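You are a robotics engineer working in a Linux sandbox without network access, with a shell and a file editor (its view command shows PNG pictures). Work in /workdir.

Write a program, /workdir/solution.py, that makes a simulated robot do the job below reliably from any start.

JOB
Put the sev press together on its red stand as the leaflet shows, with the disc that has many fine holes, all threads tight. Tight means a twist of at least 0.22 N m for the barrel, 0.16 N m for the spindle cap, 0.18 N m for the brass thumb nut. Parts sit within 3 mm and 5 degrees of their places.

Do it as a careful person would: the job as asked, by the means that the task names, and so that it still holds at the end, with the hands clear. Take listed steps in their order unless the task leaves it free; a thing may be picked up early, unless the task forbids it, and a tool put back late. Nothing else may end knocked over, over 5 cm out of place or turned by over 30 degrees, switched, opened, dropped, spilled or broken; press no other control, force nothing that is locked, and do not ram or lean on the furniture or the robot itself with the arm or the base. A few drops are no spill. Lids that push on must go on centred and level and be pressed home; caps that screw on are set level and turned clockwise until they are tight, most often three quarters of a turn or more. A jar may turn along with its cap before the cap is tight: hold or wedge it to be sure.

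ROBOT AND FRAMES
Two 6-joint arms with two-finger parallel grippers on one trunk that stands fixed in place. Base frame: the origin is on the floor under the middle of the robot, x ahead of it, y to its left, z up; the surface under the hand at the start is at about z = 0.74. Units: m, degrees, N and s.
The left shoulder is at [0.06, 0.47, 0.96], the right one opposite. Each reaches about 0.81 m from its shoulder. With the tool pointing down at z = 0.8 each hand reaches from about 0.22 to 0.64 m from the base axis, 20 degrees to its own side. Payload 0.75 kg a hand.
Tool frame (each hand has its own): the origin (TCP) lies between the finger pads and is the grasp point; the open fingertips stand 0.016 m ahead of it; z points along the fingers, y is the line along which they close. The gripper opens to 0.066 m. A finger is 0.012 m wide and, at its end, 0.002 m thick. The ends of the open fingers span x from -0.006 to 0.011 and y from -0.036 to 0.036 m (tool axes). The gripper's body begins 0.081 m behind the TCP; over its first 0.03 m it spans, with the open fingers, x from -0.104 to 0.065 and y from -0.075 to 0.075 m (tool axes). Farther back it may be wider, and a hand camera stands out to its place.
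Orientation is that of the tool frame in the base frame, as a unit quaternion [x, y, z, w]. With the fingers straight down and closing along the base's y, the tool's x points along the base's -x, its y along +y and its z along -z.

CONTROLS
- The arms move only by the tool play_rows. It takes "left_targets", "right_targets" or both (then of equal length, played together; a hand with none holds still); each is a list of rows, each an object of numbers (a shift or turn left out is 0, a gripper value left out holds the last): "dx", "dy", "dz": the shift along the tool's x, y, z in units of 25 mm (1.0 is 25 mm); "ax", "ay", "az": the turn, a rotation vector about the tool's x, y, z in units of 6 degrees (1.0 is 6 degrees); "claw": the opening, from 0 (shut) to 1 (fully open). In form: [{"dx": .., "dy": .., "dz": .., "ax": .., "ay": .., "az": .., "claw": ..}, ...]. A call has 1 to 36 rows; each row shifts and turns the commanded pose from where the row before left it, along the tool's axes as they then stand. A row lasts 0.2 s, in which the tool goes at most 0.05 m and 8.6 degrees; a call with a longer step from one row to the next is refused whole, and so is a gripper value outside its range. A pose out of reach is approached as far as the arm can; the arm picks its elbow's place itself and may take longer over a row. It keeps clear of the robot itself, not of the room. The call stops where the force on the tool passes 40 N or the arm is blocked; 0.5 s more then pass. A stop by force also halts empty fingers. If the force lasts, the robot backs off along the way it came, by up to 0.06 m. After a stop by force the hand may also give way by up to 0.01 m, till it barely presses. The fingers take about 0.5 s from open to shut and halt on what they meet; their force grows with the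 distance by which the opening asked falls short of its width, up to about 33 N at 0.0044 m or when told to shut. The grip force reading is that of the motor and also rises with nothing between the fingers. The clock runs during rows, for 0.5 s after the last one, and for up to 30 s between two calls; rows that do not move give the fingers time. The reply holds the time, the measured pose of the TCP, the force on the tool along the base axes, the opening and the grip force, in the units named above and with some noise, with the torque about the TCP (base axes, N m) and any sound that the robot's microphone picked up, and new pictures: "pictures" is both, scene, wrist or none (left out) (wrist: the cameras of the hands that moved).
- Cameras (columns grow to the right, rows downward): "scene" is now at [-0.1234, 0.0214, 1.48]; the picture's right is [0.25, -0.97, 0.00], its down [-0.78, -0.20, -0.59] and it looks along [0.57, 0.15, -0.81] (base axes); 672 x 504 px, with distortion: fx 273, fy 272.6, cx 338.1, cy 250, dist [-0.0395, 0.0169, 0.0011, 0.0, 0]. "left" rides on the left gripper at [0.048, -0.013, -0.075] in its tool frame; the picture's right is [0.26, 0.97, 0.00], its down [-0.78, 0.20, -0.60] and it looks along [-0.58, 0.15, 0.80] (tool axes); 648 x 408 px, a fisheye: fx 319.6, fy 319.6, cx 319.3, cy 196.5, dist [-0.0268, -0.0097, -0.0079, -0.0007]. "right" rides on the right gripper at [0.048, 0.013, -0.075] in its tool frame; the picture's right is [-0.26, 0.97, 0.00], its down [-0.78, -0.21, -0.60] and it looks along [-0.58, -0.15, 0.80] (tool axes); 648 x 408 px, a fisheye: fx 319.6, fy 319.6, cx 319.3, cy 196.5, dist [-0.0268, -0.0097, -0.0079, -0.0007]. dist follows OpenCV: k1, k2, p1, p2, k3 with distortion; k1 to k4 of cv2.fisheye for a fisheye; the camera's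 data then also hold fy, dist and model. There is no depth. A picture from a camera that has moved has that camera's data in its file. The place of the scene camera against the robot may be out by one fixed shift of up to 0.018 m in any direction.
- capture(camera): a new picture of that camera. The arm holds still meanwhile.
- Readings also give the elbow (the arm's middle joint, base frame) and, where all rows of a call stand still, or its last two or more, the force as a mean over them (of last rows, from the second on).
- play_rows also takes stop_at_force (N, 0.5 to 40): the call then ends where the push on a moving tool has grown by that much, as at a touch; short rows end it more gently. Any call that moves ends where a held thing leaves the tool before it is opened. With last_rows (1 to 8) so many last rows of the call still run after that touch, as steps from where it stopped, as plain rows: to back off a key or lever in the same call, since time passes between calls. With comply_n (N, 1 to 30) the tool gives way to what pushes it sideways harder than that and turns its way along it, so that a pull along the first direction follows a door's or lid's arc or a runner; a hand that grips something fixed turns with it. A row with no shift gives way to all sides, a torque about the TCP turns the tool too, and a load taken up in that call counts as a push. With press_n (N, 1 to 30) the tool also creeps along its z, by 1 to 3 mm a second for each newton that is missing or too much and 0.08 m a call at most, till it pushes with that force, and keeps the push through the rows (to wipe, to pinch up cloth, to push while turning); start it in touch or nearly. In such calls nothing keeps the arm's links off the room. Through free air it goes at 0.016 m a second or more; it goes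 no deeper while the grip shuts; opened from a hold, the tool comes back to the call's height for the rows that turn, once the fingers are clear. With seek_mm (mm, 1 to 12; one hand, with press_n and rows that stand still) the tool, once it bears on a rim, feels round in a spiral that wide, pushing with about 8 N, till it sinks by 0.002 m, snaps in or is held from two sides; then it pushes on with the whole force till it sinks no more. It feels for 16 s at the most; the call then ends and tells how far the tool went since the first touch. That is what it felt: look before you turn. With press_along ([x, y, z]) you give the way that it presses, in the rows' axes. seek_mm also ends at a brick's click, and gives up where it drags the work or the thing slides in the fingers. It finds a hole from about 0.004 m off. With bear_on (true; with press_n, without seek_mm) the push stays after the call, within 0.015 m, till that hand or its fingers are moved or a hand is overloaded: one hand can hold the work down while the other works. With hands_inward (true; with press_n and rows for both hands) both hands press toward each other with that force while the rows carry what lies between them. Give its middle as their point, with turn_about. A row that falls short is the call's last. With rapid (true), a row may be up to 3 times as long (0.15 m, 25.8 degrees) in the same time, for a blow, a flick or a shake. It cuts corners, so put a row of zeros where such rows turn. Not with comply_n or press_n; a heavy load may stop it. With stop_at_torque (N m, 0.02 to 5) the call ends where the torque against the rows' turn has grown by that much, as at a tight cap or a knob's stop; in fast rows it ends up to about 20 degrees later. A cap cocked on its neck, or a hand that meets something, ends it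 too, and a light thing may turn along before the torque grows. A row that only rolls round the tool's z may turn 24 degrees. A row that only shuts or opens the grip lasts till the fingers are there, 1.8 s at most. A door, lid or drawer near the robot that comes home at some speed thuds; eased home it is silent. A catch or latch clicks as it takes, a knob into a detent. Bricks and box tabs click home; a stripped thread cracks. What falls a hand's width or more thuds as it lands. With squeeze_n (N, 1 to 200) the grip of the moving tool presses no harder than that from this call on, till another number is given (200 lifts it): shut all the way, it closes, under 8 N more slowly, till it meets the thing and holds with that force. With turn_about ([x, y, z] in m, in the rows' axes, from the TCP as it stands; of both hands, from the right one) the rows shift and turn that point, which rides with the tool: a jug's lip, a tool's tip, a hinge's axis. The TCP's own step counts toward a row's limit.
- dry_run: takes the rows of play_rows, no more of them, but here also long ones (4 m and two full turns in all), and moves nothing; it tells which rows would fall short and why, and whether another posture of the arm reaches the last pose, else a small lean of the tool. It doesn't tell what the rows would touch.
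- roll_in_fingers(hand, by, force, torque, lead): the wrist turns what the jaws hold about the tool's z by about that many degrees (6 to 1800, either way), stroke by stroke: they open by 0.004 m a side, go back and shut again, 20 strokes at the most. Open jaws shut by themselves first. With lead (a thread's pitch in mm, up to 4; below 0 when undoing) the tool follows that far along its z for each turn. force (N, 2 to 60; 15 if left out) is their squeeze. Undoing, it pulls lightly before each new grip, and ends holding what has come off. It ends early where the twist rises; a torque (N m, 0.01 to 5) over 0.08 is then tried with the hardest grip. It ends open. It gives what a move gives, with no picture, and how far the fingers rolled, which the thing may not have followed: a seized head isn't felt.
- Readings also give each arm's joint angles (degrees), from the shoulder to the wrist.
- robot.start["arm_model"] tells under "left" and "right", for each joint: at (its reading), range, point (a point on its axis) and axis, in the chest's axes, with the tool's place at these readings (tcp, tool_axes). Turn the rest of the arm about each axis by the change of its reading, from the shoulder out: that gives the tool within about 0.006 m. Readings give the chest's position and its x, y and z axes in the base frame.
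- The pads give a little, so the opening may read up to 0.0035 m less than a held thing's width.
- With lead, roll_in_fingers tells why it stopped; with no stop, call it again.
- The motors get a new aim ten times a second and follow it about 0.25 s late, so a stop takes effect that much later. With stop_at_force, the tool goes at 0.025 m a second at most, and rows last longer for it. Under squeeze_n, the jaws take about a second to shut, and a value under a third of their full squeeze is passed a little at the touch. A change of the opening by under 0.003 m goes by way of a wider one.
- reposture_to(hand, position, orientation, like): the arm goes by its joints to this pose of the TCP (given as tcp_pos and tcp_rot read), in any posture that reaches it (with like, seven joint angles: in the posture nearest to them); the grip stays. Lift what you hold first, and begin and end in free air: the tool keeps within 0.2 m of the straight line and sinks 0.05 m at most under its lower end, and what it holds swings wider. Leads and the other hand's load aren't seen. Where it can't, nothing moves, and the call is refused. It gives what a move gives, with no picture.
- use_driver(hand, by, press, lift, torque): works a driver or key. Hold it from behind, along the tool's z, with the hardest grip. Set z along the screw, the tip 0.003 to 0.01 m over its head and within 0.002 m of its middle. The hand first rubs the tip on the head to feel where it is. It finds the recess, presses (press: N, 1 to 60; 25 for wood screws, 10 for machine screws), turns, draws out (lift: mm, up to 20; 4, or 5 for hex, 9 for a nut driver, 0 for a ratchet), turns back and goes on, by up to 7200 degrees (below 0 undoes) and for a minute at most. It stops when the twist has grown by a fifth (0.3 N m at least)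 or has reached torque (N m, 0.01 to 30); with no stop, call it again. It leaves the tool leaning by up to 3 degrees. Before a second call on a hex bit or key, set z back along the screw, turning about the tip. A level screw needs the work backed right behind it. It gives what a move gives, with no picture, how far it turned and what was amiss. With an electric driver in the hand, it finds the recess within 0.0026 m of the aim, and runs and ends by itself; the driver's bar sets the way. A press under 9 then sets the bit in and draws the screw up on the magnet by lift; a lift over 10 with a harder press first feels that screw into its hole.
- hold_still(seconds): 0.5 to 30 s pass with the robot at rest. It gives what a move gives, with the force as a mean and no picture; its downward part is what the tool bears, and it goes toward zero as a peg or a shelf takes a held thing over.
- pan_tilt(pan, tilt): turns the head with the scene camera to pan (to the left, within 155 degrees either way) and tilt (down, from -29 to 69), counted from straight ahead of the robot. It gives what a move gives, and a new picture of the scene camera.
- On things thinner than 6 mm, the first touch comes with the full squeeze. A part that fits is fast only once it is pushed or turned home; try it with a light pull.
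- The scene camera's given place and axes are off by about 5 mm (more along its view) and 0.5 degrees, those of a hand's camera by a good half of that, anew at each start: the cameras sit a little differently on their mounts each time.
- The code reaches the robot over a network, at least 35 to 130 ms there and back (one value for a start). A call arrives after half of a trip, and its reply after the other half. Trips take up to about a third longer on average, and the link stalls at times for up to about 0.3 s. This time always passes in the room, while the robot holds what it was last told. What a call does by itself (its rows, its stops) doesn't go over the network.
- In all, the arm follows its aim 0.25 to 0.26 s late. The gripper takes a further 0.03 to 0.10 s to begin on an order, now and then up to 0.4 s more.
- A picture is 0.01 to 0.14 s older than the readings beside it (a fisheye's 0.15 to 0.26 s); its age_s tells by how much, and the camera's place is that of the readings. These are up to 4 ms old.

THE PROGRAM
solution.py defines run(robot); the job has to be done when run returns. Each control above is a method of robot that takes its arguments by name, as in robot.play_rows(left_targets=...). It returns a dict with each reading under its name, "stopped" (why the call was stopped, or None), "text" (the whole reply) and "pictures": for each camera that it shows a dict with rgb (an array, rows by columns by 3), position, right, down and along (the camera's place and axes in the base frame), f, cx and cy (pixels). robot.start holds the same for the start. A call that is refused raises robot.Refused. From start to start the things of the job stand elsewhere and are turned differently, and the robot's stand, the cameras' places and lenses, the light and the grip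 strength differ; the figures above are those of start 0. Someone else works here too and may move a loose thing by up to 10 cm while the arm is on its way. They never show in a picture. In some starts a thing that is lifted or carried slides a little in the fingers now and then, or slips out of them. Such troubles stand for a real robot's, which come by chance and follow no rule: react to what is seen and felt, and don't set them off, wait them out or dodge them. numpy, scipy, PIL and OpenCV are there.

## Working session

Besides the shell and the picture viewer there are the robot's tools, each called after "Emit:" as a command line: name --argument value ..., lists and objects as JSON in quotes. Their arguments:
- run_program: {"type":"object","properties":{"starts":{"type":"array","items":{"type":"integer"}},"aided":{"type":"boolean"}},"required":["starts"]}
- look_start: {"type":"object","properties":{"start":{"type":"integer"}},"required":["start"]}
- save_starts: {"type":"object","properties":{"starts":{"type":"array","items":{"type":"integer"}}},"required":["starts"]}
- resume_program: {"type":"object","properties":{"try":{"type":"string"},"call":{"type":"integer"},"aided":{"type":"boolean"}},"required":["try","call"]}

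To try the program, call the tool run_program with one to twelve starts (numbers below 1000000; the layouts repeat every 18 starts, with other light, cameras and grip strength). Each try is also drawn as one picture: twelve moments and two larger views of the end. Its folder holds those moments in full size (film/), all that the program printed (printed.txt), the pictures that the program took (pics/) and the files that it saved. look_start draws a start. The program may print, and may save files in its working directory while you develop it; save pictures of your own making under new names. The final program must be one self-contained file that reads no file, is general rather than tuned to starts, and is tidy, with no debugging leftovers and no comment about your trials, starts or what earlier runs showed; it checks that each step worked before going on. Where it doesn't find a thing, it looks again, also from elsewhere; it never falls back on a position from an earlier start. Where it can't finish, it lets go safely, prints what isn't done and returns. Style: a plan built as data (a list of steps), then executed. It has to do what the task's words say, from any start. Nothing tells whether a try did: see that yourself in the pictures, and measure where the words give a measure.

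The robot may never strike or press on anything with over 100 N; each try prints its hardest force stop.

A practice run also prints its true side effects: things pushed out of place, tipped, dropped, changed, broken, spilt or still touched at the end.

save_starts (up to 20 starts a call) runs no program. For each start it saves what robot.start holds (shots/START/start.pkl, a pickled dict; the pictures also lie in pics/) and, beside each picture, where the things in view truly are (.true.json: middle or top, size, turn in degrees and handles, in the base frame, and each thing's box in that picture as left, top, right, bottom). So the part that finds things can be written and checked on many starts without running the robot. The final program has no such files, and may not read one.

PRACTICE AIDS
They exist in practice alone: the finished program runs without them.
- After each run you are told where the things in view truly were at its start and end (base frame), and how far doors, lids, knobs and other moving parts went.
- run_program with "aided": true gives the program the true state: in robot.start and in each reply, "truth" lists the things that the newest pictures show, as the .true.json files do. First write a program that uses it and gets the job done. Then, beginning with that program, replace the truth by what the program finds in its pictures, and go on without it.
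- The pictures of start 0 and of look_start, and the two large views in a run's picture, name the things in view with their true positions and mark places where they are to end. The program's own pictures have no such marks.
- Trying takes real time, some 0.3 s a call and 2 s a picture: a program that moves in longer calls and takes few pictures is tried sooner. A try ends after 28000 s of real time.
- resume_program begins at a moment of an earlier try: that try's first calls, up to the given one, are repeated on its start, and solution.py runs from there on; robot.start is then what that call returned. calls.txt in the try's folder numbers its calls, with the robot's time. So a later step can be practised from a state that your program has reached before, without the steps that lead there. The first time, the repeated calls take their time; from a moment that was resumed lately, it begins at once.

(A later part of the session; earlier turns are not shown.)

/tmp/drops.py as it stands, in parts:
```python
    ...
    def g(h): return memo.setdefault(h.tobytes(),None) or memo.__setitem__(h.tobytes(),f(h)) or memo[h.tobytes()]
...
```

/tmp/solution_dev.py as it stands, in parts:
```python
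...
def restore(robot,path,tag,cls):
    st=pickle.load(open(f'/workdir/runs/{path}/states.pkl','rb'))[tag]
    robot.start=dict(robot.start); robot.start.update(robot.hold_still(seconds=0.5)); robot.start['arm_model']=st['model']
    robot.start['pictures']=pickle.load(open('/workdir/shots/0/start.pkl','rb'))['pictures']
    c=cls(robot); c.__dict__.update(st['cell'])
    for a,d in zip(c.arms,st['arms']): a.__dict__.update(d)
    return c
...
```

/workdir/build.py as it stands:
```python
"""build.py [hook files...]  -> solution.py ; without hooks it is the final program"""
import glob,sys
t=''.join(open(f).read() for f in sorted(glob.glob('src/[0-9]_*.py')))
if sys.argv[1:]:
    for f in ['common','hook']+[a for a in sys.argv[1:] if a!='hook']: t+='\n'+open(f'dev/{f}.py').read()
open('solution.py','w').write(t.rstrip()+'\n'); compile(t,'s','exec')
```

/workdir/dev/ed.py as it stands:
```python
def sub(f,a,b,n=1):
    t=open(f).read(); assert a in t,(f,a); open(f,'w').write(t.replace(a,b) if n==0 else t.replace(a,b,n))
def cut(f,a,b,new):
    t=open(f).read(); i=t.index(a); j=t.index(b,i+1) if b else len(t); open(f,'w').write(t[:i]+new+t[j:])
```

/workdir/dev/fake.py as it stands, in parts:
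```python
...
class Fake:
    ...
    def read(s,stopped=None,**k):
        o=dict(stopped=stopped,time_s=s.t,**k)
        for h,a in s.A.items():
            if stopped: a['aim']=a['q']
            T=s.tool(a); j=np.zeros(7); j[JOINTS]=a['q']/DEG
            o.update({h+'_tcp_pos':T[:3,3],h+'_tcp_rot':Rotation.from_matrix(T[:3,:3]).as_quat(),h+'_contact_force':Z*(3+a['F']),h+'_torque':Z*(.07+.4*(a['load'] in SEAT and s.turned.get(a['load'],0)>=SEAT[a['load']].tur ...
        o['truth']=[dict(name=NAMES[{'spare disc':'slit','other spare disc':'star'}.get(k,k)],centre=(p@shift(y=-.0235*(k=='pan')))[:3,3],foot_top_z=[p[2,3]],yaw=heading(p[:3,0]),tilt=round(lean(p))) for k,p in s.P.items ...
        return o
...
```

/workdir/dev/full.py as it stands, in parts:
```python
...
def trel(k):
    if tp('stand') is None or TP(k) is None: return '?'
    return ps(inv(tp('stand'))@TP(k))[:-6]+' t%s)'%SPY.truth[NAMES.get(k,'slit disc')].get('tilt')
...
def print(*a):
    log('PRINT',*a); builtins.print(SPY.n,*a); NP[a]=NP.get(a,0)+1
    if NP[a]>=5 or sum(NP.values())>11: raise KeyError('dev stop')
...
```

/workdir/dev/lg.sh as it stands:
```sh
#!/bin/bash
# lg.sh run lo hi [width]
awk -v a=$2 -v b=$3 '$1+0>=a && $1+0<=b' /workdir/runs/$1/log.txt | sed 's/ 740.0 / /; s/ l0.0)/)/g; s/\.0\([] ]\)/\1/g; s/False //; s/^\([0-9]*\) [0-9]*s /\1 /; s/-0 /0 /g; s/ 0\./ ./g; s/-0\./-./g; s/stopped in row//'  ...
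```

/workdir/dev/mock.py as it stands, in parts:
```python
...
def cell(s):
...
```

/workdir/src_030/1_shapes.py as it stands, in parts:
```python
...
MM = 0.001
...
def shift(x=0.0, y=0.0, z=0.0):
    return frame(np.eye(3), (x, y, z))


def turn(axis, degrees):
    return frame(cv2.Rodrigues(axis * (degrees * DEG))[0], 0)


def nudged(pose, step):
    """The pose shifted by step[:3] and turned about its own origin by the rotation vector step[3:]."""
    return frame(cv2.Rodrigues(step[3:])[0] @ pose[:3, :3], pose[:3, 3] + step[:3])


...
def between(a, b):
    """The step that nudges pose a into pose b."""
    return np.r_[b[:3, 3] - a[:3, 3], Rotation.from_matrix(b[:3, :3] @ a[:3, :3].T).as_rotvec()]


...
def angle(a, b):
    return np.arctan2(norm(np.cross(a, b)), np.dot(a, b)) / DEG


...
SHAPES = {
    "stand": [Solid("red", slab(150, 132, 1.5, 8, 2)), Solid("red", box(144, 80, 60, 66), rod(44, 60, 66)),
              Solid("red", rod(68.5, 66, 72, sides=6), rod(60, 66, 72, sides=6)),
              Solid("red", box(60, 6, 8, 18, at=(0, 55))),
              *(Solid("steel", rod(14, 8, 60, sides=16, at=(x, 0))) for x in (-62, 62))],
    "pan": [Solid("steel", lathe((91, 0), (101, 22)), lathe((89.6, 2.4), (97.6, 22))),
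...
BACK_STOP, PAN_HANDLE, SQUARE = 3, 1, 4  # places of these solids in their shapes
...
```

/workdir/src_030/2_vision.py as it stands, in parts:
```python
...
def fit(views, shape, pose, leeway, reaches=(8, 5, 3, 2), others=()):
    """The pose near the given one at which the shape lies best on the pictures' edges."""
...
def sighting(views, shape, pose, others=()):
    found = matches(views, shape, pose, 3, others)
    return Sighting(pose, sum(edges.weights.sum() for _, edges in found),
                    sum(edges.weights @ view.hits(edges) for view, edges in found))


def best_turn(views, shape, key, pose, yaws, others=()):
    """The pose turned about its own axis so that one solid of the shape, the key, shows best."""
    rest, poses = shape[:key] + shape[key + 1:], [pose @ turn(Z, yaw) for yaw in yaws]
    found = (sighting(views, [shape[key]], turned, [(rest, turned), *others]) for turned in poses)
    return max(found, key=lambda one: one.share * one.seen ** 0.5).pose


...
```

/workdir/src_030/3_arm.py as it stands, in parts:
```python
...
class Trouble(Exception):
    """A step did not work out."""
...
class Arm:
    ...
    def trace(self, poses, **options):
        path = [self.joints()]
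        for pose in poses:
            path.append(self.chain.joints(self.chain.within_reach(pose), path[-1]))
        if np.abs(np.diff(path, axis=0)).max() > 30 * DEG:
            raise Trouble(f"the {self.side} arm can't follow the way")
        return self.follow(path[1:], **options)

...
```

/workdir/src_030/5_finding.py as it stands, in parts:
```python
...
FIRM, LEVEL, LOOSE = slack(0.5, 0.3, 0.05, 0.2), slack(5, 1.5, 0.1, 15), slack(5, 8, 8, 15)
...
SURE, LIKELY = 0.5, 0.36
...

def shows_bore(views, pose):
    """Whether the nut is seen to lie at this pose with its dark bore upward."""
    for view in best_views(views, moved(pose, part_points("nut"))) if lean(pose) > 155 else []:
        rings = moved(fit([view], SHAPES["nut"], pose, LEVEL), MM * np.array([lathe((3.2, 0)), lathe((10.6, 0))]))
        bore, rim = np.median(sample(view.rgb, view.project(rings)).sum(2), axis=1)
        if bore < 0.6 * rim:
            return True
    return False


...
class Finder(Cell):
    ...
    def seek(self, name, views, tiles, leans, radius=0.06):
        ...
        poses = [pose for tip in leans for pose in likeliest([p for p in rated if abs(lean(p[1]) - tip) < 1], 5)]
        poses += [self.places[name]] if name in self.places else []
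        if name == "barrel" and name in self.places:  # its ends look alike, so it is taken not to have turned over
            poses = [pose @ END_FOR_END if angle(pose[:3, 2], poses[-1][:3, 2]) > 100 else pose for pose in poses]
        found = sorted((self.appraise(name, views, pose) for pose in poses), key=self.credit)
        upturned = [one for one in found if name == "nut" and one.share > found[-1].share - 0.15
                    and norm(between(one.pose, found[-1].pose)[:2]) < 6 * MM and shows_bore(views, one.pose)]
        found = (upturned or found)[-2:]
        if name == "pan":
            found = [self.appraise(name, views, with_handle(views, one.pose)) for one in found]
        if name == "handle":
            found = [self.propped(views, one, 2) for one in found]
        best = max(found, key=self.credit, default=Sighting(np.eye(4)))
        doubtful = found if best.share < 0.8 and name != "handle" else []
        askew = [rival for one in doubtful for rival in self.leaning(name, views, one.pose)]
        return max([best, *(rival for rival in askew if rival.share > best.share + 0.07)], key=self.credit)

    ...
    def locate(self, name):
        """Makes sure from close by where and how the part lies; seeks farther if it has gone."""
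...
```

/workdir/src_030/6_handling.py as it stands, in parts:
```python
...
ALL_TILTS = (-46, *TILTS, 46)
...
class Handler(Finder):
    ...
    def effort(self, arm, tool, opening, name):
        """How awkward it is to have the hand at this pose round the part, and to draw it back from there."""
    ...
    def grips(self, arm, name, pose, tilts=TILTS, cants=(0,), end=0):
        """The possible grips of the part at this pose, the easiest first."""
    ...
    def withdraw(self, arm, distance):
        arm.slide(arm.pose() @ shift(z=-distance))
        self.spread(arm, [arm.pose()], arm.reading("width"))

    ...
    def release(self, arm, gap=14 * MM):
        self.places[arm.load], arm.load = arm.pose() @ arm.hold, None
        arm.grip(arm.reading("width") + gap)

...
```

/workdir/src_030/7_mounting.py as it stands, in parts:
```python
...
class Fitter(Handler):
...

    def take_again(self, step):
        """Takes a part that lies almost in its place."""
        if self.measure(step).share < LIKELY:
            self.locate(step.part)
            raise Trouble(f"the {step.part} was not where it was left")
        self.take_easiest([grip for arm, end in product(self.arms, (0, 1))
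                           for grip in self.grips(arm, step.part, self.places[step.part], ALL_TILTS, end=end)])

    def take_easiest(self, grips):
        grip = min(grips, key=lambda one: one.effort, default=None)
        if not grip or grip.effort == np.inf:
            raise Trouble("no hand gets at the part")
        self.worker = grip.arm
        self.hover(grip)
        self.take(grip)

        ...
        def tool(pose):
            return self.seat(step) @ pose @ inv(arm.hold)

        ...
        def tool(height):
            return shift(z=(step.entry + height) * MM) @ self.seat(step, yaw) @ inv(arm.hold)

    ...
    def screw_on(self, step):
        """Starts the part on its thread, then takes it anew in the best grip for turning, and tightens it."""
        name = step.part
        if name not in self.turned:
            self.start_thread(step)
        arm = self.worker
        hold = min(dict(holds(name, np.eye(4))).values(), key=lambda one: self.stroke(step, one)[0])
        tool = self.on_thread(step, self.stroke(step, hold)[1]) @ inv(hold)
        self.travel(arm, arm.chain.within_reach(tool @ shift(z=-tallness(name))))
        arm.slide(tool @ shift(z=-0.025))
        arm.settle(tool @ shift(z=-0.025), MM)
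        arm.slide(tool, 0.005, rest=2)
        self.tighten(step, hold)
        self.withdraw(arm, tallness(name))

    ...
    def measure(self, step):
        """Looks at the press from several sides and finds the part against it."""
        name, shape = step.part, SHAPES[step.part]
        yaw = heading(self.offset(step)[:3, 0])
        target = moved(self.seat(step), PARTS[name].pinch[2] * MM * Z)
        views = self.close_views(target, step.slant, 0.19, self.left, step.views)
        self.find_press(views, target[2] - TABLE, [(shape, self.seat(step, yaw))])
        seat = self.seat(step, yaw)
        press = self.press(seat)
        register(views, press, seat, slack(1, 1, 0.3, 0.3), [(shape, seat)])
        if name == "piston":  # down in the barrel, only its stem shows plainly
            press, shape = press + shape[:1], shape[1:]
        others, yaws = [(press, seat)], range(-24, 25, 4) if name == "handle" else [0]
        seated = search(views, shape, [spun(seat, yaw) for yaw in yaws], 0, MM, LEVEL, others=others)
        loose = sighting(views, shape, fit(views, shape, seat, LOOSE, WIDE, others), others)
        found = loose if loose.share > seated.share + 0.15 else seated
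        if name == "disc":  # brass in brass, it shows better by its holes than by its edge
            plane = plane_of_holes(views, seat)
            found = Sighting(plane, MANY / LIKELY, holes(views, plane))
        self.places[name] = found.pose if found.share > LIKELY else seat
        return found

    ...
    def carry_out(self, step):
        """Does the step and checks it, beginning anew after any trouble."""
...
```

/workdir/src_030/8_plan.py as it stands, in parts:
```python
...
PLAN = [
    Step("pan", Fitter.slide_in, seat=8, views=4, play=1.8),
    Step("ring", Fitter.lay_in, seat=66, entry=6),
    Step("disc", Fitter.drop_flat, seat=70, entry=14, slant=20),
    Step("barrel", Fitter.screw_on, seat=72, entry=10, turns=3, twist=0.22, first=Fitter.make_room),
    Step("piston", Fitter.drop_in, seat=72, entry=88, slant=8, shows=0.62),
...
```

```bash
cd /workdir && export OPENBLAS_NUM_THREADS=1 && cat > /tmp/e.py <<'E'
exec(open('/workdir/dev/ed.py').read())
sub('src/5_finding.py','''def shows_bore(views, pose):''','''def swung_round(views, found, others):
    """The sighting of the pan in the stand, corrected if its handle shows that it has been knocked round."""
    shape = SHAPES["pan"]
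    pose = best_turn(views, shape, PAN_HANDLE, found.pose, range(-60, 61, 2), others)
    handle = sighting(views, shape[PAN_HANDLE:], pose, [(shape[:PAN_HANDLE], pose), *others])
    if angle(pose[:3, 0], found.pose[:3, 0]) < 5 or handle.share < 0.45:
        return found
    return sighting(views, shape, fit(views, shape, pose, LEVEL, others=others), others)


def shows_bore(views, pose):''')
sub('src/7_mounting.py','''        if name == "disc":  # brass in brass''','''        if name == "pan":
            found = swung_round(views, found, others)
        if name == "disc":  # brass in brass''')
cut('src/7_mounting.py','''    def take_again(self, step):''','''    def take_easiest(self, grips):''','''    def take_again(self, step):
        """Takes a part that lies almost in its place, and eases it over its seat."""
        name, seat = step.part, partial(self.seat, step)
        if self.measure(step).share < LIKELY:
            self.locate(name)
            raise Trouble(f"the {name} was not where it was left")
        pose, seat = self.places[name], self.seat(step)
        self.take_easiest([grip for arm, end in product(self.arms, (0, 1))
                           for grip in self.grips(arm, name, pose, ALL_TILTS, end=end)
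                           if self.effort(arm, grip.tool(seat), grip.opening, name) < np.inf])
        self.worker.trace([shift(z=3 * MM) @ nudged(pose, between(pose, seat) * part) @ inv(self.worker.hold)
                           for part in np.linspace(0, 1, 9)], rest=2)

'''.replace('name, seat = step.part, partial(self.seat, step)','name = step.part'))
E
cat dev/ed.py; python3 /tmp/e.py && python3 build.py && sed -n '/def slide_in/,/def carry_in/p' src/7_mounting.py
cat > dev/from.py <<'F'
def _run(robot):
    c=restore(robot,'032_start151','x',Fitter); step=PLAN[-1]; c.worker=c.left
    c.turned.clear(); d=shift(.004,-.006); c.mounted.append('barrel')
    for k,p in dict(piston=(.331,-.209,.74),cap=(.547,-.123,.74),nut=(.433,-.195,.74),handle=(.353,-.037,.744)).items(): c.places[k]=d@shift(*p)@turn(Z,77)
    c.places['spare disc']=d@shift(.337,.407,.758); c.places['other spare disc']=d@shift(.32,.562,.758)
    c.withdraw(c.left,.07)
    c.take_again(step); a=c.worker
    a.trace([shift(z=z*MM)@c.seat(step,y)@inv(a.hold) for y,z in ((4,3),(8,3),(12,3),(16,3),(20,3),(20,1))],rest=2); c.release(a); c.withdraw(a,.06)
    c.places['pan']=c.seat(step); log('SPOILT',trel('pan'))
    c.carry_out(step)
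F
python3 build.py full from
```

```text
def sub(f,a,b,n=1):
    t=open(f).read(); assert a in t,(f,a); open(f,'w').write(t.replace(a,b) if n==0 else t.replace(a,b,n))
def cut(f,a,b,new):
    t=open(f).read(); i=t.index(a); j=t.index(b,i+1) if b else len(t); open(f,'w').write(t[:i]+new+t[j:])
    def slide_in(self, step):
        if norm(self.offset(step)[:3, 3]) < 0.02:
            self.take_again(step)
        else:
            self.carry_in(step)
        arm = self.worker
        for height in (5, 1.2):
            arm.settle(self.seat(step) @ shift(z=height * MM) @ inv(arm.hold), 0.6 * MM)
        self.feel_load(arm)
        self.release(arm)
        self.withdraw(arm, 0.06)

    def take_again(self, step):
        """Takes a part that lies almost in its place, and eases it over its seat."""
        name = step.part
        if self.measure(step).share < LIKELY:
            self.locate(name)
            raise Trouble(f"the {name} was not where it was left")
        pose, seat = self.places[name], self.seat(step)
        self.take_easiest([grip for arm, end in product(self.arms, (0, 1))
                           for grip in self.grips(arm, name, pose, ALL_TILTS, end=end)
                           if self.effort(arm, grip.tool(seat), grip.opening, name) < np.inf])
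        self.worker.trace([shift(z=3 * MM) @ nudged(pose, between(pose, seat) * part) @ inv(self.worker.hold)
                           for part in np.linspace(0, 1, 9)], rest=2)

    def take_easiest(self, grips):
        grip = min(grips, key=lambda one: one.effort, default=None)
        if not grip or grip.effort == np.inf:
            raise Trouble("no hand gets at the part")
        self.worker = grip.arm
        self.hover(grip)
        self.take(grip)

    def carry_in(self, step):
```

Emit:
resume_program --try "032_start151" --call 455 --aided true

```text
start 151: the program ran to its end; ended at 1236 s after 73 calls; force stops 0; side effects: none; picture: runs/038_start151/film.png
truly, at the start (base frame, m): press stand middle [0.442, 0.215, 0.776], turned -85.0 degrees; catch pan middle [0.449, 0.532, 0.755], turned -171.0 degrees; six-sided ring middle [0.434, -0.052, 0.752], turned -17.0 degrees; fine-holed disc middle [0.329, 0.485, 0.759], turned -84.0 degrees; piston middle [0.331, -0.209, 0.756], turned -134.0 degrees; cross handle middle [0.353, -0.037, 0.751], turned 77.0 degrees; barrel middle [0.285, 0.212, 0.784], turned -152.0 degrees; spindle cap middle [0.547, -0.123, 0.784], turned -34.0 degrees; brass thumb nut middle [0.433, -0.195, 0.749], turned 28.0 degrees; slit disc middle [0.337, 0.407, 0.759], turned -84.0 degrees; leaflet middle [0.671, 0.27, 0.873], turned -87.0 degrees; grey tray middle [0.386, -0.019, 0.748], turned -91.0 degrees; green tray middle [0.4, 0.492, 0.749], turned -84.0 degrees; star disc middle [0.32, 0.562, 0.759], turned -84.0 degrees
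truly, at the end (base frame, m): press stand middle [0.442, 0.214, 0.776], turned -85.0 degrees; catch pan middle [0.418, 0.214, 0.759], turned -84.0 degrees; six-sided ring middle [0.442, 0.214, 0.814], turned 33.0 degrees; piston middle [0.331, -0.209, 0.756], turned -134.0 degrees; cross handle middle [0.353, -0.037, 0.751], turned 77.0 degrees; barrel middle [0.443, 0.214, 0.856], turned 99.0 degrees; spindle cap middle [0.547, -0.123, 0.784], turned -34.0 degrees; brass thumb nut middle [0.433, -0.195, 0.749], turned 28.0 degrees; leaflet middle [0.673, 0.269, 0.873], turned -88.0 degrees; slit disc middle [0.337, 0.407, 0.759], turned -84.0 degrees; folded yellow t-shirt middle [0.433, -0.509, 0.77], turned -89.0 degrees; folded yellow t-shirt middle [0.437, -0.505, 0.75], turned -91.0 degrees; green tray middle [0.4, 0.493, 0.749], turned -84.0 degrees; star disc middle [0.32, 0.562, 0.759], turned -84.0 degrees; grey tray middle [0.386, -0.019, 0.748], turned -91.0 degrees; blue basket middle [0.664, -0.538, 0.757], turned 0.0 degrees
```

```bash
cd /workdir && python3 build.py; r=$(ls runs | tail -1); echo $r; dev/lg.sh $r 0 300 170
```

```text
fake5
38 CAL True [array([ . ,  .2, -.2, -. ,  .1, -.1]), array([-. ,  .1, -.2,  . ,  .2,  .1])] [-.2 -.4 .1 | 0 0 -.2]
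38 MARK cal0
61 seek disc 11 36 .95/33 (-359.5 -105.7 17.4 y89.4) true (-281 -109 18 y-3 t0)
61 seek spare disc 11 36 .93/24 (-281.1 -108.7 17.4 y92.7) true (-203 -113 18 y-3 t0)
61 seek other spare disc 11 36 .95/24 (-202.8 -112.7 17.4 y92.5) true (-359 -106 18 y-3 t0)
61 seek ring 11 36 .95/116 (144.1 -37.9 4.5 y119.9) true (144 -38 4 y0 t0)
61 seek barrel 11 36 .93/65 (262.3 143.1 .1 y89.1) true (263 142 0 y105 t0)
61 seek cap 11 36 .87/97 (391.3 6.7 .1 y88.2) true (392 5 0 y-61 t0)
61 seek handle 11 36 .97/105 (294.6 -63 4.5 y104.1) true (295 -64 4 y-76 t0)
61 seek pan 11 36 .74/91 (-348.6 29.4 4.2 y-105.7) true (-348.4 29.5 4 y-106 t0)
61 seek piston 11 36 .86/47 (223.2 -32.6 4.5 y91.7) true (224 -33 4 y0 t0)
61 seek nut 11 36 .90/18 (2.5 -107.9 0 y90.0) true (2 -108 0 y42 t0)
61 SURVEY [] stand[0 0 0  leaflet[1.9 1.6 .5  green tray[0 -.3 -.1  grey tray[1.1 .6 .7  disc[0.3 .1 -.6  spare disc[7.8 156.5 -.6  other spare disc[-7.2 -156.2 -.6  ring
61 MARK cal
65 press 2 .81/413 [0 0 0 | 0 0 -0] true (427 194 y-90.0)
69 seek pan 2 1 .87/125 (-348.6 28.8 4.3 y-105.6) true (-348.4 29.5 4 y-106 t0)
69 PICK left pan tilt (0, 0) eff .19 open 32 (456.9 542 744.5 y164.1)
71 confirm pan .91 [-.2 .2 -.2 | 0 0 -.3]
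73 confirm pan .90 [0 0 -.1 | 0 0 0]
78 advance left 1 [0.1 -.1 1 | -.1 .3 -.1] P 3 
81 inhand pan [0 0 .1 | 0 0 -0] .91 (-348.8 28.5 34 y-105.9 l0.2) true (-348.4 29.5 34 y-106 t0) w .017090909090909108
83 inhand pan [0 0 -.1 | 0 0 0] .91 (0 -105.9 93.1 y-30.0) true (-.7 -106 92.8 y-30.1 t0) w .017090909090909108
83 press 1 .91/20 [-.1 -.1 0 | 0 0 -0] true (427 194 y-90.0)
85 inhand pan [0 0 0 | 0 0 0] .90 (-.1 -105.9 28 y-30.0) true (-.7 -106 27.9 y-30.1 t0) w .017090909090909108
85 press 1 .83/93 [-.1 -.1 0 | 0 0 0] true (427 194 y-90.0)
87 inhand pan [0 0 0 | 0 0 0] .91 (0.1 -85.1 28 y-27.0) true (-.4 -85.3 27.9 y-27.1 t0) w .017090909090909108
87 press 1 .73/106 [-.1 0 0 | 0 0 -0] true (427 194 y-90.0)
89 inhand pan [0 0 0 | 0 0 0] .75 (0.1 -60 28 y-19.5) true (-.3 -60.4 27.9 y-19.6 t0) w .017090909090909108
89 press 1 .90/109 [0.1 -.1 0 | 0 0 -0] true (427 194 y-90.0)
91 inhand pan [0 0 0 | 0 0 0] .64 (0.1 -30 28 y-9.0) true (-.2 -30.3 28 y-9.1 t0) w .017090909090909108
91 press 1 .91/125 [0.2 0 0 | 0 0 0] true (427 194 y-90.0)
93 inhand pan [0 0 0 | 0 0 0] .53 (0 -5 28 y-.0) true (-.1 -5.2 28 y0 t0) w .017090909090909108
93 press 1 .95/161 [0.1 .2 0 | 0 0 0] true (427 194 y-90.0)
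102 press 2 .91/482 [-.1 0 0 | 0 0 0] true (427 194 y-90.0)
102 MEASURE pan .80/175 (-.3 .1 8.2 y-.0) true (-.3 -.1 8 y0 t0)
102 MARK pan
106 seek ring 2 1 .94/141 (143.8 -37.6 3.9 y120.3) true (144 -38 4 y0 t0)
106 PICK left ring tilt (0, 0) eff .05 open 66 (388.7 49.7 744 y30.1)
108 confirm ring .89 [0 0 -.3 | 0 0 -.3]
110 confirm ring .93 [0 0 0 | 0 0 -0]
115 advance left 1 [0 0 1 | .1 .1 0] P 3 
118 inhand ring [0.1 -.1 0 | 0 0 0] .91 (143.8 -37.6 33.6 y120 l0.1) true (144 -38 34 y0 t0) w .05750000000000001
120 inhand ring [0 0 0 | 0 0 0] .91 (0 0 97 y120.0) true (0.2 -.2 97.2 y0 t0) w .05750000000000001
120 press 1 .87/158 [0.2 .2 0 | 0 0 0] true (427 194 y-90.0)
122 inhand ring [0 0 0 | 0 0 0] .90 (0.2 -.2 81 y120 l0.1) true (0.2 -.2 81.3 y0 t0) w .05750000000000001
122 press 1 .88/161 [0 0 0 | 0 0 -0] true (427 194 y-90.0)
130 advance left -.3 [-.1 -.3 -.3 | 0 .1 -0] P 30.8 (0.2 -.2 66 y0 t0)
137 press 2 .89/374 [-.1 .1 0 | 0 0 0] true (427 194 y-90.0)
137 MEASURE ring .92/238 (0.1 .1 65.9 y119.7) true (0 0 66 y0 t0)
137 MARK ring
141 seek disc 2 1 .98/49 (-280.4 -109 17.5 y89.8) true (-281 -109 18 y-3 t0)
141 PICK left disc tilt (0, 0) eff .00 open 63 (318.8 474.4 757.7 y-.4)
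143 confirm disc .97 [-.1 .5 .3 | 0 0 -1]
145 confirm disc .98 [0 0 0 | 0 0 -1.6]
151 advance left 1 [0 .1 1 | 0 .3 0] P 3 
154 inhand disc [0 -.1 .1 | 0 0 -.1] .97 (-280.9 -109.1 47.8 y87.3) true (-281 -109 47.9 y-3 t0) w .04859090909090913
156 inhand disc [0.2 -.1 -.2 | 0 0 -.1] .71 (-.1 -.2 109.2 y60.1 l0.1) true (-.3 -.2 109.4 y-30.3 t0) w .04859090909090913
156 press 1 .86/181 [0.1 -.1 0 | 0 0 -0] true (427 194 y-90.0)
158 inhand disc [-.1 .1 0 | 0 0 -.1] .44 (0.2 -.1 93 y60.1) true (0.2 -.1 93.2 y-30.4 t0) w .04859090909090913
158 press 1 .88/196 [0 0 0 | 0 0 -0] true (427 194 y-90.0)
162 advance left 14.5 [-.1 -.1 14.5 | 0 .1 0] P 3 (0.2 -.1 84.7 y-30.5 t0)
162 advance left 14.5 [0 0 14.5 | 0 0 0] P 3 (0.2 -.1 84.7 y-30.5 t0)
169 press 2 .86/498 [-.1 .1 0 | 0 0 0] true (427 194 y-90.0)
169 MEASURE disc .95/44 (0 0 70 y60.0) true (0 0 70 y-30.5 t0)
169 MARK disc
174 seek barrel 2 1 .97/71 (262.4 142.6 .3 y87.1) true (263 142 0 y105 t0)
174 PICK right barrel tilt (-30, 0) eff .56 open 64 (568.7 -69.2 740.4 y-3.0)
176 confirm barrel .94 [-.1 0 -.1 | 0 0 -5.9]
178 confirm barrel .95 [0.3 .2 -.4 | 0 0 -1.7]
184 advance left 1 [-.5 -.3 .9 | -.1 -.1 -0] P 3 
187 inhand barrel [0.1 .2 .1 | 0 0 .4] .95 (262.3 142.7 29.8 y79.1 l0.1) true (263 142 30 y105 t0) w .04890909090909089
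187 LAY right barrel (315 -45 744.8 y57.0)
189 inhand barrel [-.1 .1 0 | 0 0 .2] .97 (238.8 -111.4 34.7 y147 l0.1) true (239.3 -112.1 34.5 y172.9 t0) w .04890909090909089
194 advance left -1.5 [0 .1 -1.5 | -.3 .2 .1] P 3 (239.8 -112.1 3.1 y173.2 t0)
202 seek barrel 2 1 .96/73 (239.5 -111.8 3.9 y145.6) true (239.6 -112.1 4 y173.2 t0)
202 PICK left barrel tilt (0, 0) eff .71 open 64 (314.4 -45.6 744 y55.4)
204 confirm barrel .98 [-.1 0 0 | 0 0 .7]
206 confirm barrel .98 [0.1 0 -.3 | 0 0 -.1]
211 advance left 1 [0 0 1 | .1 0 -0] P 3 
214 inhand barrel [0.1 -.1 0 | 0 0 0] .98 (239.5 -112 33.6 y146.1 l0.1) true (239.6 -112.2 34 y173.2 t0) w .0489090909090909
216 inhand barrel [0 0 0 | 0 0 -.3] .60 (0 -.1 106.9 y-97.6) true (-.1 -.1 107.1 y-70.7 t0) w .0489090909090909
216 press 1 .77/200 [-.3 .2 0 | 0 0 0] true (427 194 y-90.0)
218 inhand barrel [0.1 0 0 | 0 0 -.3] .60 (0.1 0 91 y-97.6) true (-.3 -.4 91.1 y-71 t0) w .0489090909090909
218 press 1 .72/169 [0 0 0 | 0 0 0] true (427 194 y-90.0)
224 advance left 5.9 [-.1 -.1 5.9 | 0 0 0] P 15.9 (-.3 -.5 78 y-71.3 t0)
225 twist 0 (0 0 78.1 y-157.9) P 3 T .02 true (-.3 -.2 78.2 y-131.3 t0) (427 194 y-90.0)
226 twist 60 (-.4 -.7 77.2 y142.1 l0.2) P 7.4 T .02 true (-.6 -.8 77.4 y168.8 t0) (427 194 y-90.0)
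227 twist 120 (0.2 .3 77.1 y82.1 l0.1) P 3 T .02 true (0.1 .2 77.3 y108.7 t0) (427 194 y-90.0)
228 twist 180 (0 .2 76.5 y22.1 l0.1) P 8.3 T .02 true (-.1 -.1 76.7 y48.7 t0) (427 194 y-90.0)
229 twist 240 (0.1 0 76.7 y-37.1) P 3 T .02 true (-.1 -.4 76.8 y-10.5 t0) (427 194 y-90.0)
237 press 1 .78/211 [0 -.1 0 | 0 0 0] true (427 194 y-90.0)
239 twist 299 (-.1 0 75.5 y157.5) P 7.4 T .02 true (-.6 -.6 76 y-70.5 t0) (427 194 y-90.0)
240 twist 359 (0.2 0 75.5 y97.5) P 3 T .02 true (-.5 -.2 76 y-130.5 t0) (427 194 y-90.0)
241 twist 419 (0 0 74.9 y37.5) P 7.7 T .02 true (-.3 .3 75.4 y169.5 t0) (427 194 y-90.0)
242 twist 479 (0.1 0 74.9 y-22.5) P 3 T .02 true (0.2 .1 75.4 y109.5 t0) (427 194 y-90.0)
243 twist 539 (0 0 74.2 y-82.5) P 6.6 T .02 true (0.3 -.3 74.7 y49.5 t0) (427 194 y-90.0)
247 press 1 .79/210 [0 0 0 | 0 0 -0] true (427 194 y-90.0)
249 twist 599 (0.1 -.1 74.6 y157.5) P 3 T .02 true (0 -.9 74.6 y-10.5 t0) (427 194 y-90.0)
250 twist 659 (-.4 -.7 74 y97.5 l0.2) P 7.5 T .02 true (-1.1 -1.2 74 y-70.5 t0) (427 194 y-90.0)
251 twist 719 (0.3 .2 74 y37.5 l0.1) P 3 T .02 true (-.4 .3 74 y-130.5 t0) (427 194 y-90.0)
252 twist 779 (0.1 .2 73.4 y-22.5) P 6.9 T .02 true (-.1 .6 73.4 y169.5 t0) (427 194 y-90.0)
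253 twist 839 (0 .1 73.4 y-82.5) P 3 T .02 true (0.4 .3 73.4 y109.5 t0) (427 194 y-90.0)
257 press 1 .79/209 [0 0 0 | 0 0 0] true (427 194 y-90.0)
259 twist 899 (0.1 -.1 72.3 y157.5) P 7.1 T .02 true (0.5 -.6 72.7 y49.5 t0) (427 194 y-90.0)
260 twist 959 (0.1 0 72.3 y97.5) P 3 T .02 true (-.1 -.9 72.7 y-10.5 t0) (427 194 y-90.0)
261 twist 1019 (-.2 .3 71.9 y87.6) P 9.3 T .02 true (-.5 -.5 72.3 y-20.4 t0) (427 194 y-90.0)
262 twist 1029 (0.2 -.1 72.3 y77.5) P 3 T .02 true (-.2 -.9 72.7 y-30.4 t0) (427 194 y-90.0)
263 twist 1039 (0.1 -.1 71.8 y67.5) P 10.3 T .02 true (-.4 -.8 72.2 y-40.4 t0) (427 194 y-90.0)
264 twist 1049 (0.1 0 72.2 y57.5) P 3 T .02 true (-.5 -.7 72.6 y-50.5 t0) (427 194 y-90.0)
265 twist 1059 (-.3 .2 71.7 y47.6) P 10.2 T .02 true (-.9 -.4 72.1 y-60.4 t0) (427 194 y-90.0)
266 twist 1069 (0.2 -.3 72 y37.5) P 3 T .02 true (-.5 -.8 72.4 y-70.4 t0) (427 194 y-90.0)
267   stopped: torque
267 twist 1079 True (0 0 71.6 y34.2) P 11.1 T .42 true (-.7 -.4 72 y-73.8 t0) (427 194 y-90.0)
268   stopped: torque
269   stopped: torque
269 WOUND barrel 1079 .42 l0 g0 dw0 s-90 42:-75 42:-75
271 press 1 .77/186 [0.2 -.3 0 | 0 0 -.1] true (427 194 y-90.0)
273   stopped: torque
274   stopped: torque
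274 WOUND barrel 1083 .42 l0 g0 dw0 s-90 42:-76 42:-76
281 press 2 .85/249 [0 .2 0 | 0 0 0] true (427 194 y-90.0)
281 MEASURE barrel .95/95 (-.6 -.5 71.8 y33.4) true (-.7 -.3 72 y-75.6 t0)
281 MARK barrel
285 seek piston 2 1 .91/58 (223.5 -33.1 4.5 y93.5) true (224 -33 4 y0 t0)
285 PICK left piston tilt (-20, 0) eff .22 open 28 (393.5 -29.8 744.6 y3.3)
287 confirm piston .93 [0.1 -.4 -.7 | 0 0 -.9]
289 confirm piston .94 [0.1 -.1 -.3 | 0 0 .7]
294 advance left 1 [-.1 .4 .9 | -.3 .1 -0] P 3 
297 inhand piston [-.1 .1 .1 | 0 0 .3] .95 (224.2 -33 33.4 y92.9 l0.2) true (224.1 -33.1 34 y0 t0) w .01390909090909089
299 inhand piston [0.1 0 0 | 0 0 .5] .61 (0 0 185 y119.5 l0.2) true (-.2 -.1 185.2 y27.1 t0) w .01390909090909089
299 press 1 .79/71 [0 .3 0 | 0 0 -0] true (427 194 y-90.0)
```

```bash
cd /workdir && export OPENBLAS_NUM_THREADS=1 && dev/lg.sh 038_start151 0 300 130 | grep -v " press "; cat > /tmp/k.py <<'E'
exec(open('/workdir/dev/drops.py').read().split("if __name__==")[0])
for s in eval(sys.argv[1]):
    c=cell(s); rg=np.random.default_rng(s); st=PLAN[-1]; res=[]
    for tower,yaw in ((0,0),(1,0),(1,19),(1,-19)):
        if tower and not c.mounted:
            for p in PLAN[1:8]: c.places[p.part]=c.seat(p,-118 if s==15 else rg.uniform(0,360)); c.mounted.append(p.part)
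        pose=c.places['pan']=c.seat(st)@shift(.0014,.003 if yaw else -.002)@turn(Z,yaw); seat=c.seat(st)
        G=[g for a,e in product(c.arms,(0,1)) for g in c.grips(a,'pan',pose,ALL_TILTS,end=e)]
        res.append(f"{len(G)}>{sum(c.effort(g.arm,g.tool(seat),g.opening,'pan')<np.inf for g in G)}")
    print(s,*res,flush=True)
E
(timeout 100 python3 /tmp/k.py "range(9)" > /tmp/f1.txt 2>&1 & timeout 100 python3 /tmp/k.py "range(9,18)" > /tmp/f2.txt 2>&1; wait); cat /tmp/f1.txt /tmp/f2.txt
```

```text
12 MEASURE pan .69/120 (0.6 .3 8.5 y-.4) true (-.1 -.6 8 y0 t0)
12 PICK left pan tilt (30, 1) eff 1.26 open 32 (446.1 207.4 748.3 y-86.9)
19 advance left .5 [0 -.9 .5 | .3 -.3 .1] P 4.6 
28 SPOILT (0.9 -1.8 8 y20 t0)
36 MEASURE pan .60/209 (1.6 -1.7 8.5 y20.2) true (0.9 -1.8 8 y20 t0)
44 MEASURE pan .70/160 (1.8 -1.6 7.5 y20.0) true (0.9 -1.8 8 y20 t0)
44 PICK left pan tilt (-40, 0) eff 1.37 open 32 (444.4 206.1 747.3 y-66.8)
52 advance left -.4 [-.9 .3 -1.1 | 0 -.2 -.1] P 5 
73 MEASURE pan .71/168 (-1 .5 7.5 y0.2) true (-2.5 -.4 8 y1 t0)
73 MARK pan
73 FINAL pan(-2.5 -.4 8 y1 t0) ring(0 0 66 y118 t0) disc(-1 .1 70 y-123 t0) barrel(0.1 1 72 y-176 t180) piston(411.7 -147.4 0 y-49
73 CPU {'travel': 2, 'close_views': 2, 'put_down': 0, 'find_press': 49, 'measure': 68, 'grips': 1, 'hover': 0, 'advance': 0, 'carr
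73 END cpu 70 real 188 {'hold_still': [1.0, 1], 'play_rows': [56.0, 97], 'capture': [16.0, 18]}
0 30>30 12>12 11>11 7>7
1 20>20 0>0 0>0 0>0
2 30>30 12>12 12>12 3>3
3 8>8 0>0 3>0 2>0
4 13>13 12>12 0>0 4>4
5 21>21 3>3 3>3 1>1
6 10>10 0>0 8>0 0>0
7 18>16 6>6 6>6 3>3
8 15>15 1>1 7>1 0>0
9 30>30 12>12 8>8 12>12
10 13>13 0>0 0>0 0>0
11 28>28 10>10 22>11 1>1
12 30>30 6>6 6>6 1>1
13 21>21 5>5 0>0 8>3
14 30>30 12>12 9>9 12>12
15 11>10 1>1 1>1 2>1
16 7>6 0>0 0>0 0>0
17 14>14 0>0 0>0 0>0
```

```bash
cd /workdir && python3 build.py && cp -r src src_031 && cp solution.py solution_031.py; grep -c -E "SPY|pickle|open\(" solution.py; awk 'length>120' solution.py; python3 -m pyflakes solution.py 2>&1 | head; sed -n 1,25p solution.py
```

```text
0
python3.13: No module named pyflakes
"""Puts the sev press together on its red stand, in the order of the leaflet.

Things are found by fitting the edges of their known shapes to the pictures.
Poses are 4 x 4 matrices; shapes are written in millimetres, all else is in metres.
"""
from collections import defaultdict
from collections.abc import Callable
from contextlib import suppress
from copy import copy
from dataclasses import dataclass
from functools import lru_cache
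from itertools import cycle, product, takewhile

import cv2
import numpy as np
from numpy.linalg import inv, norm
from scipy.spatial import ConvexHull
from scipy.spatial.transform import Rotation

MM = 0.001
DEG = np.pi / 180
TABLE = 0.74
X, Y, Z = np.eye(3)
```

Emit:
run_program --starts '[163,164,165,166]'

```text
start 163: the program ran to its end; ended at 2221 s after 1119 calls; force stops 0; side effects: none; picture: runs/039_start163/film.png
truly, at the start (base frame, m): press stand middle [0.341, 0.071, 0.776], turned -61.0 degrees; catch pan middle [0.436, 0.344, 0.755], turned 2.0 degrees; six-sided ring middle [0.367, -0.094, 0.752], turned 12.0 degrees; fine-holed disc middle [0.32, 0.31, 0.759], turned -88.0 degrees; piston middle [0.498, -0.323, 0.756], turned 160.0 degrees; cross handle middle [0.354, -0.185, 0.751], turned 9.0 degrees; barrel middle [0.377, -0.351, 0.784], turned -34.0 degrees; spindle cap middle [0.563, -0.226, 0.784], turned -120.0 degrees; brass thumb nut middle [0.362, -0.26, 0.753], turned 77.0 degrees; grey tray middle [0.389, -0.175, 0.748], turned -90.0 degrees; slit disc middle [0.323, 0.232, 0.759], turned -88.0 degrees; folded yellow t-shirt middle [0.433, -0.659, 0.77], turned -89.0 degrees; leaflet middle [0.636, 0.064, 0.873], turned -94.0 degrees; folded yellow t-shirt middle [0.437, -0.655, 0.75], turned -91.0 degrees; green tray middle [0.392, 0.312, 0.749], turned -88.0 degrees
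truly, at the end (base frame, m): press stand middle [0.348, 0.075, 0.776], turned -59.0 degrees; catch pan middle [0.328, 0.061, 0.759], turned -59.0 degrees; six-sided ring middle [0.348, 0.075, 0.814], turned -2.0 degrees; cross handle middle [0.348, 0.075, 0.963], turned 103.0 degrees; barrel middle [0.348, 0.075, 0.856], turned 100.0 degrees; spindle cap middle [0.348, 0.075, 0.932], turned -77.0 degrees; brass thumb nut middle [0.348, 0.075, 0.976], turned 32.0 degrees; folded yellow t-shirt middle [0.433, -0.659, 0.77], turned -89.0 degrees; folded yellow t-shirt middle [0.437, -0.655, 0.75], turned -91.0 degrees; star disc middle [0.318, 0.388, 0.759], turned -88.0 degrees; green tray middle [0.392, 0.312, 0.749], turned -88.0 degrees; slit disc middle [0.323, 0.232, 0.759], turned -88.0 degrees; blue basket middle [0.664, -0.688, 0.757], turned 0.0 degrees
Trouble: the right arm was stopped on its way: stopped in row 10 (right hand): the held thing left the tool; the commanded pose is now the measured one; trying again.
The sev press is put together.

start 164: the program ran to its end; ended at 2352 s after 1285 calls; force stops 0; side effects: none; picture: runs/039_start164/film.png
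truly, at the start (base frame, m): press stand middle [0.52, 0.144, 0.776], turned -92.0 degrees; catch pan middle [0.529, 0.483, 0.755], turned 157.0 degrees; six-sided ring middle [0.367, 0.154, 0.748], turned 174.0 degrees; fine-holed disc middle [0.417, 0.383, 0.759], turned -84.0 degrees; piston middle [0.642, -0.181, 0.756], turned -104.0 degrees; cross handle middle [0.417, -0.166, 0.756], turned -20.0 degrees; barrel middle [0.492, -0.038, 0.788], turned 112.0 degrees; spindle cap middle [0.562, -0.294, 0.784], turned 137.0 degrees; brass thumb nut middle [0.537, -0.19, 0.753], turned 33.0 degrees; grey tray middle [0.489, -0.125, 0.748], turned -90.0 degrees; slit disc middle [0.425, 0.306, 0.759], turned -84.0 degrees; green tray middle [0.489, 0.391, 0.749], turned -84.0 degrees; star disc middle [0.409, 0.461, 0.759], turned -84.0 degrees
truly, at the end (base frame, m): press stand middle [0.519, 0.144, 0.776], turned -94.0 degrees; catch pan middle [0.494, 0.146, 0.759], turned -95.0 degrees; six-sided ring middle [0.519, 0.144, 0.814], turned -157.0 degrees; cross handle middle [0.519, 0.143, 0.963], turned 162.0 degrees; barrel middle [0.519, 0.144, 0.856], turned 144.0 degrees; spindle cap middle [0.519, 0.144, 0.932], turned -108.0 degrees; brass thumb nut middle [0.519, 0.144, 0.976], turned 1.0 degrees; star disc middle [0.408, 0.461, 0.759], turned -84.0 degrees; folded yellow t-shirt middle [0.533, -0.609, 0.77], turned -89.0 degrees; folded yellow t-shirt middle [0.537, -0.605, 0.75], turned -91.0 degrees; green tray middle [0.488, 0.391, 0.749], turned -84.0 degrees; slit disc middle [0.425, 0.306, 0.759], turned -84.0 degrees
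Trouble: the right arm was stopped on its way: stopped in row 8 (right hand): the held thing left the tool; the commanded pose is now the measured one; trying again.
The sev press is put together.

start 165: the program ran to its end; ended at 2312 s after 1190 calls; force stops 0; side effects: none; picture: runs/039_start165/film.png
truly, at the start (base frame, m): press stand middle [0.474, 0.069, 0.776], turned -131.0 degrees; catch pan middle [0.498, 0.362, 0.755], turned 37.0 degrees; six-sided ring middle [0.326, 0.102, 0.748], turned -83.0 degrees; fine-holed disc middle [0.376, 0.313, 0.759], turned -89.0 degrees; piston middle [0.619, -0.247, 0.756], turned 150.0 degrees; cross handle middle [0.402, -0.25, 0.751], turned -25.0 degrees; barrel middle [0.514, -0.11, 0.788], turned -90.0 degrees; spindle cap middle [0.352, -0.358, 0.784], turned -53.0 degrees; brass thumb nut middle [0.296, -0.009, 0.749], turned 144.0 degrees; slit disc middle [0.377, 0.235, 0.759], turned -89.0 degrees; green tray middle [0.448, 0.315, 0.749], turned -89.0 degrees; grey tray middle [0.439, -0.175, 0.748], turned -90.0 degrees; star disc middle [0.375, 0.391, 0.759], turned -89.0 degrees; leaflet middle [0.724, 0.034, 0.873], turned -97.0 degrees
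truly, at the end (base frame, m): press stand middle [0.474, 0.069, 0.776], turned -132.0 degrees; catch pan middle [0.456, 0.085, 0.759], turned -132.0 degrees; six-sided ring middle [0.474, 0.069, 0.814], turned -75.0 degrees; cross handle middle [0.474, 0.069, 0.963], turned -16.0 degrees; barrel middle [0.474, 0.069, 0.856], turned -4.0 degrees; spindle cap middle [0.474, 0.069, 0.932], turned 73.0 degrees; brass thumb nut middle [0.474, 0.069, 0.976], turned -131.0 degrees; folded yellow t-shirt middle [0.484, -0.659, 0.77], turned -89.0 degrees; star disc middle [0.375, 0.391, 0.759], turned -89.0 degrees; folded yellow t-shirt middle [0.487, -0.655, 0.75], turned -91.0 degrees; green tray middle [0.448, 0.315, 0.749], turned -89.0 degrees; slit disc middle [0.377, 0.235, 0.759], turned -89.0 degrees
Trouble: the pan has slid in the fingers; trying again.
Trouble: the barrel slipped out of the fingers; trying again.
The sev press is put together.

start 166: the program ran to its end; ended at 2383 s after 1199 calls; force stops 0; side effects: none; picture: runs/039_start166/film.png
truly, at the start (base frame, m): press stand middle [0.486, 0.062, 0.776], turned -2.0 degrees; catch pan middle [0.498, 0.328, 0.755], turned 91.0 degrees; six-sided ring middle [0.415, -0.087, 0.752], turned -89.0 degrees; fine-holed disc middle [0.358, 0.322, 0.759], turned -86.0 degrees; piston middle [0.58, -0.189, 0.756], turned -176.0 degrees; cross handle middle [0.316, -0.168, 0.757], turned 97.0 degrees; barrel middle [0.345, 0.118, 0.784], turned -176.0 degrees; spindle cap middle [0.434, -0.175, 0.788], turned -105.0 degrees; brass thumb nut middle [0.514, -0.352, 0.749], turned -157.0 degrees; slit disc middle [0.364, 0.244, 0.759], turned -86.0 degrees; green tray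 middle [0.43, 0.327, 0.749], turned -86.0 degrees; grey tray middle [0.417, -0.161, 0.748], turned -89.0 degrees; star disc middle [0.353, 0.4, 0.759], turned -86.0 degrees; leaflet middle [0.696, 0.089, 0.873], turned -93.0 degrees
truly, at the end (base frame, m): press stand middle [0.487, 0.062, 0.776], turned -4.0 degrees; catch pan middle [0.485, 0.038, 0.759], turned -3.0 degrees; six-sided ring middle [0.487, 0.062, 0.814], turned -127.0 degrees; cross handle middle [0.487, 0.062, 0.963], turned 120.0 degrees; barrel middle [0.487, 0.062, 0.856], turned -131.0 degrees; spindle cap middle [0.487, 0.062, 0.932], turned 30.0 degrees; brass thumb nut middle [0.487, 0.062, 0.976], turned -65.0 degrees; star disc middle [0.353, 0.4, 0.759], turned -86.0 degrees; folded yellow t-shirt middle [0.484, -0.659, 0.77], turned -89.0 degrees; folded yellow t-shirt middle [0.487, -0.655, 0.75], turned -91.0 degrees; green tray middle [0.43, 0.327, 0.749], turned -86.0 degrees; slit disc middle [0.364, 0.244, 0.759], turned -86.0 degrees
Trouble: the piston slipped out of the fingers; trying again.
The sev press is put together.
```

```bash
cd /workdir && ls -l solution.py solution_031.py && cmp solution.py solution_031.py && echo same && python3 -c "import ast;t=ast.parse(open('solution.py').read());print('parses; run defined:',any(isinstance(n,ast.FunctionDef) and n.name=='run' for n in t.body))" && grep -nE "\bopen\(|imread|imwrite|pickle|truth|np\.load|np\.save" solution.py | head
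```

```text
-rw-r--r-- 1 agent agent 114346 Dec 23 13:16 solution.py
-rw-r--r-- 1 agent agent 114346 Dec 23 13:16 solution_031.py
same
parses; run defined: True
```

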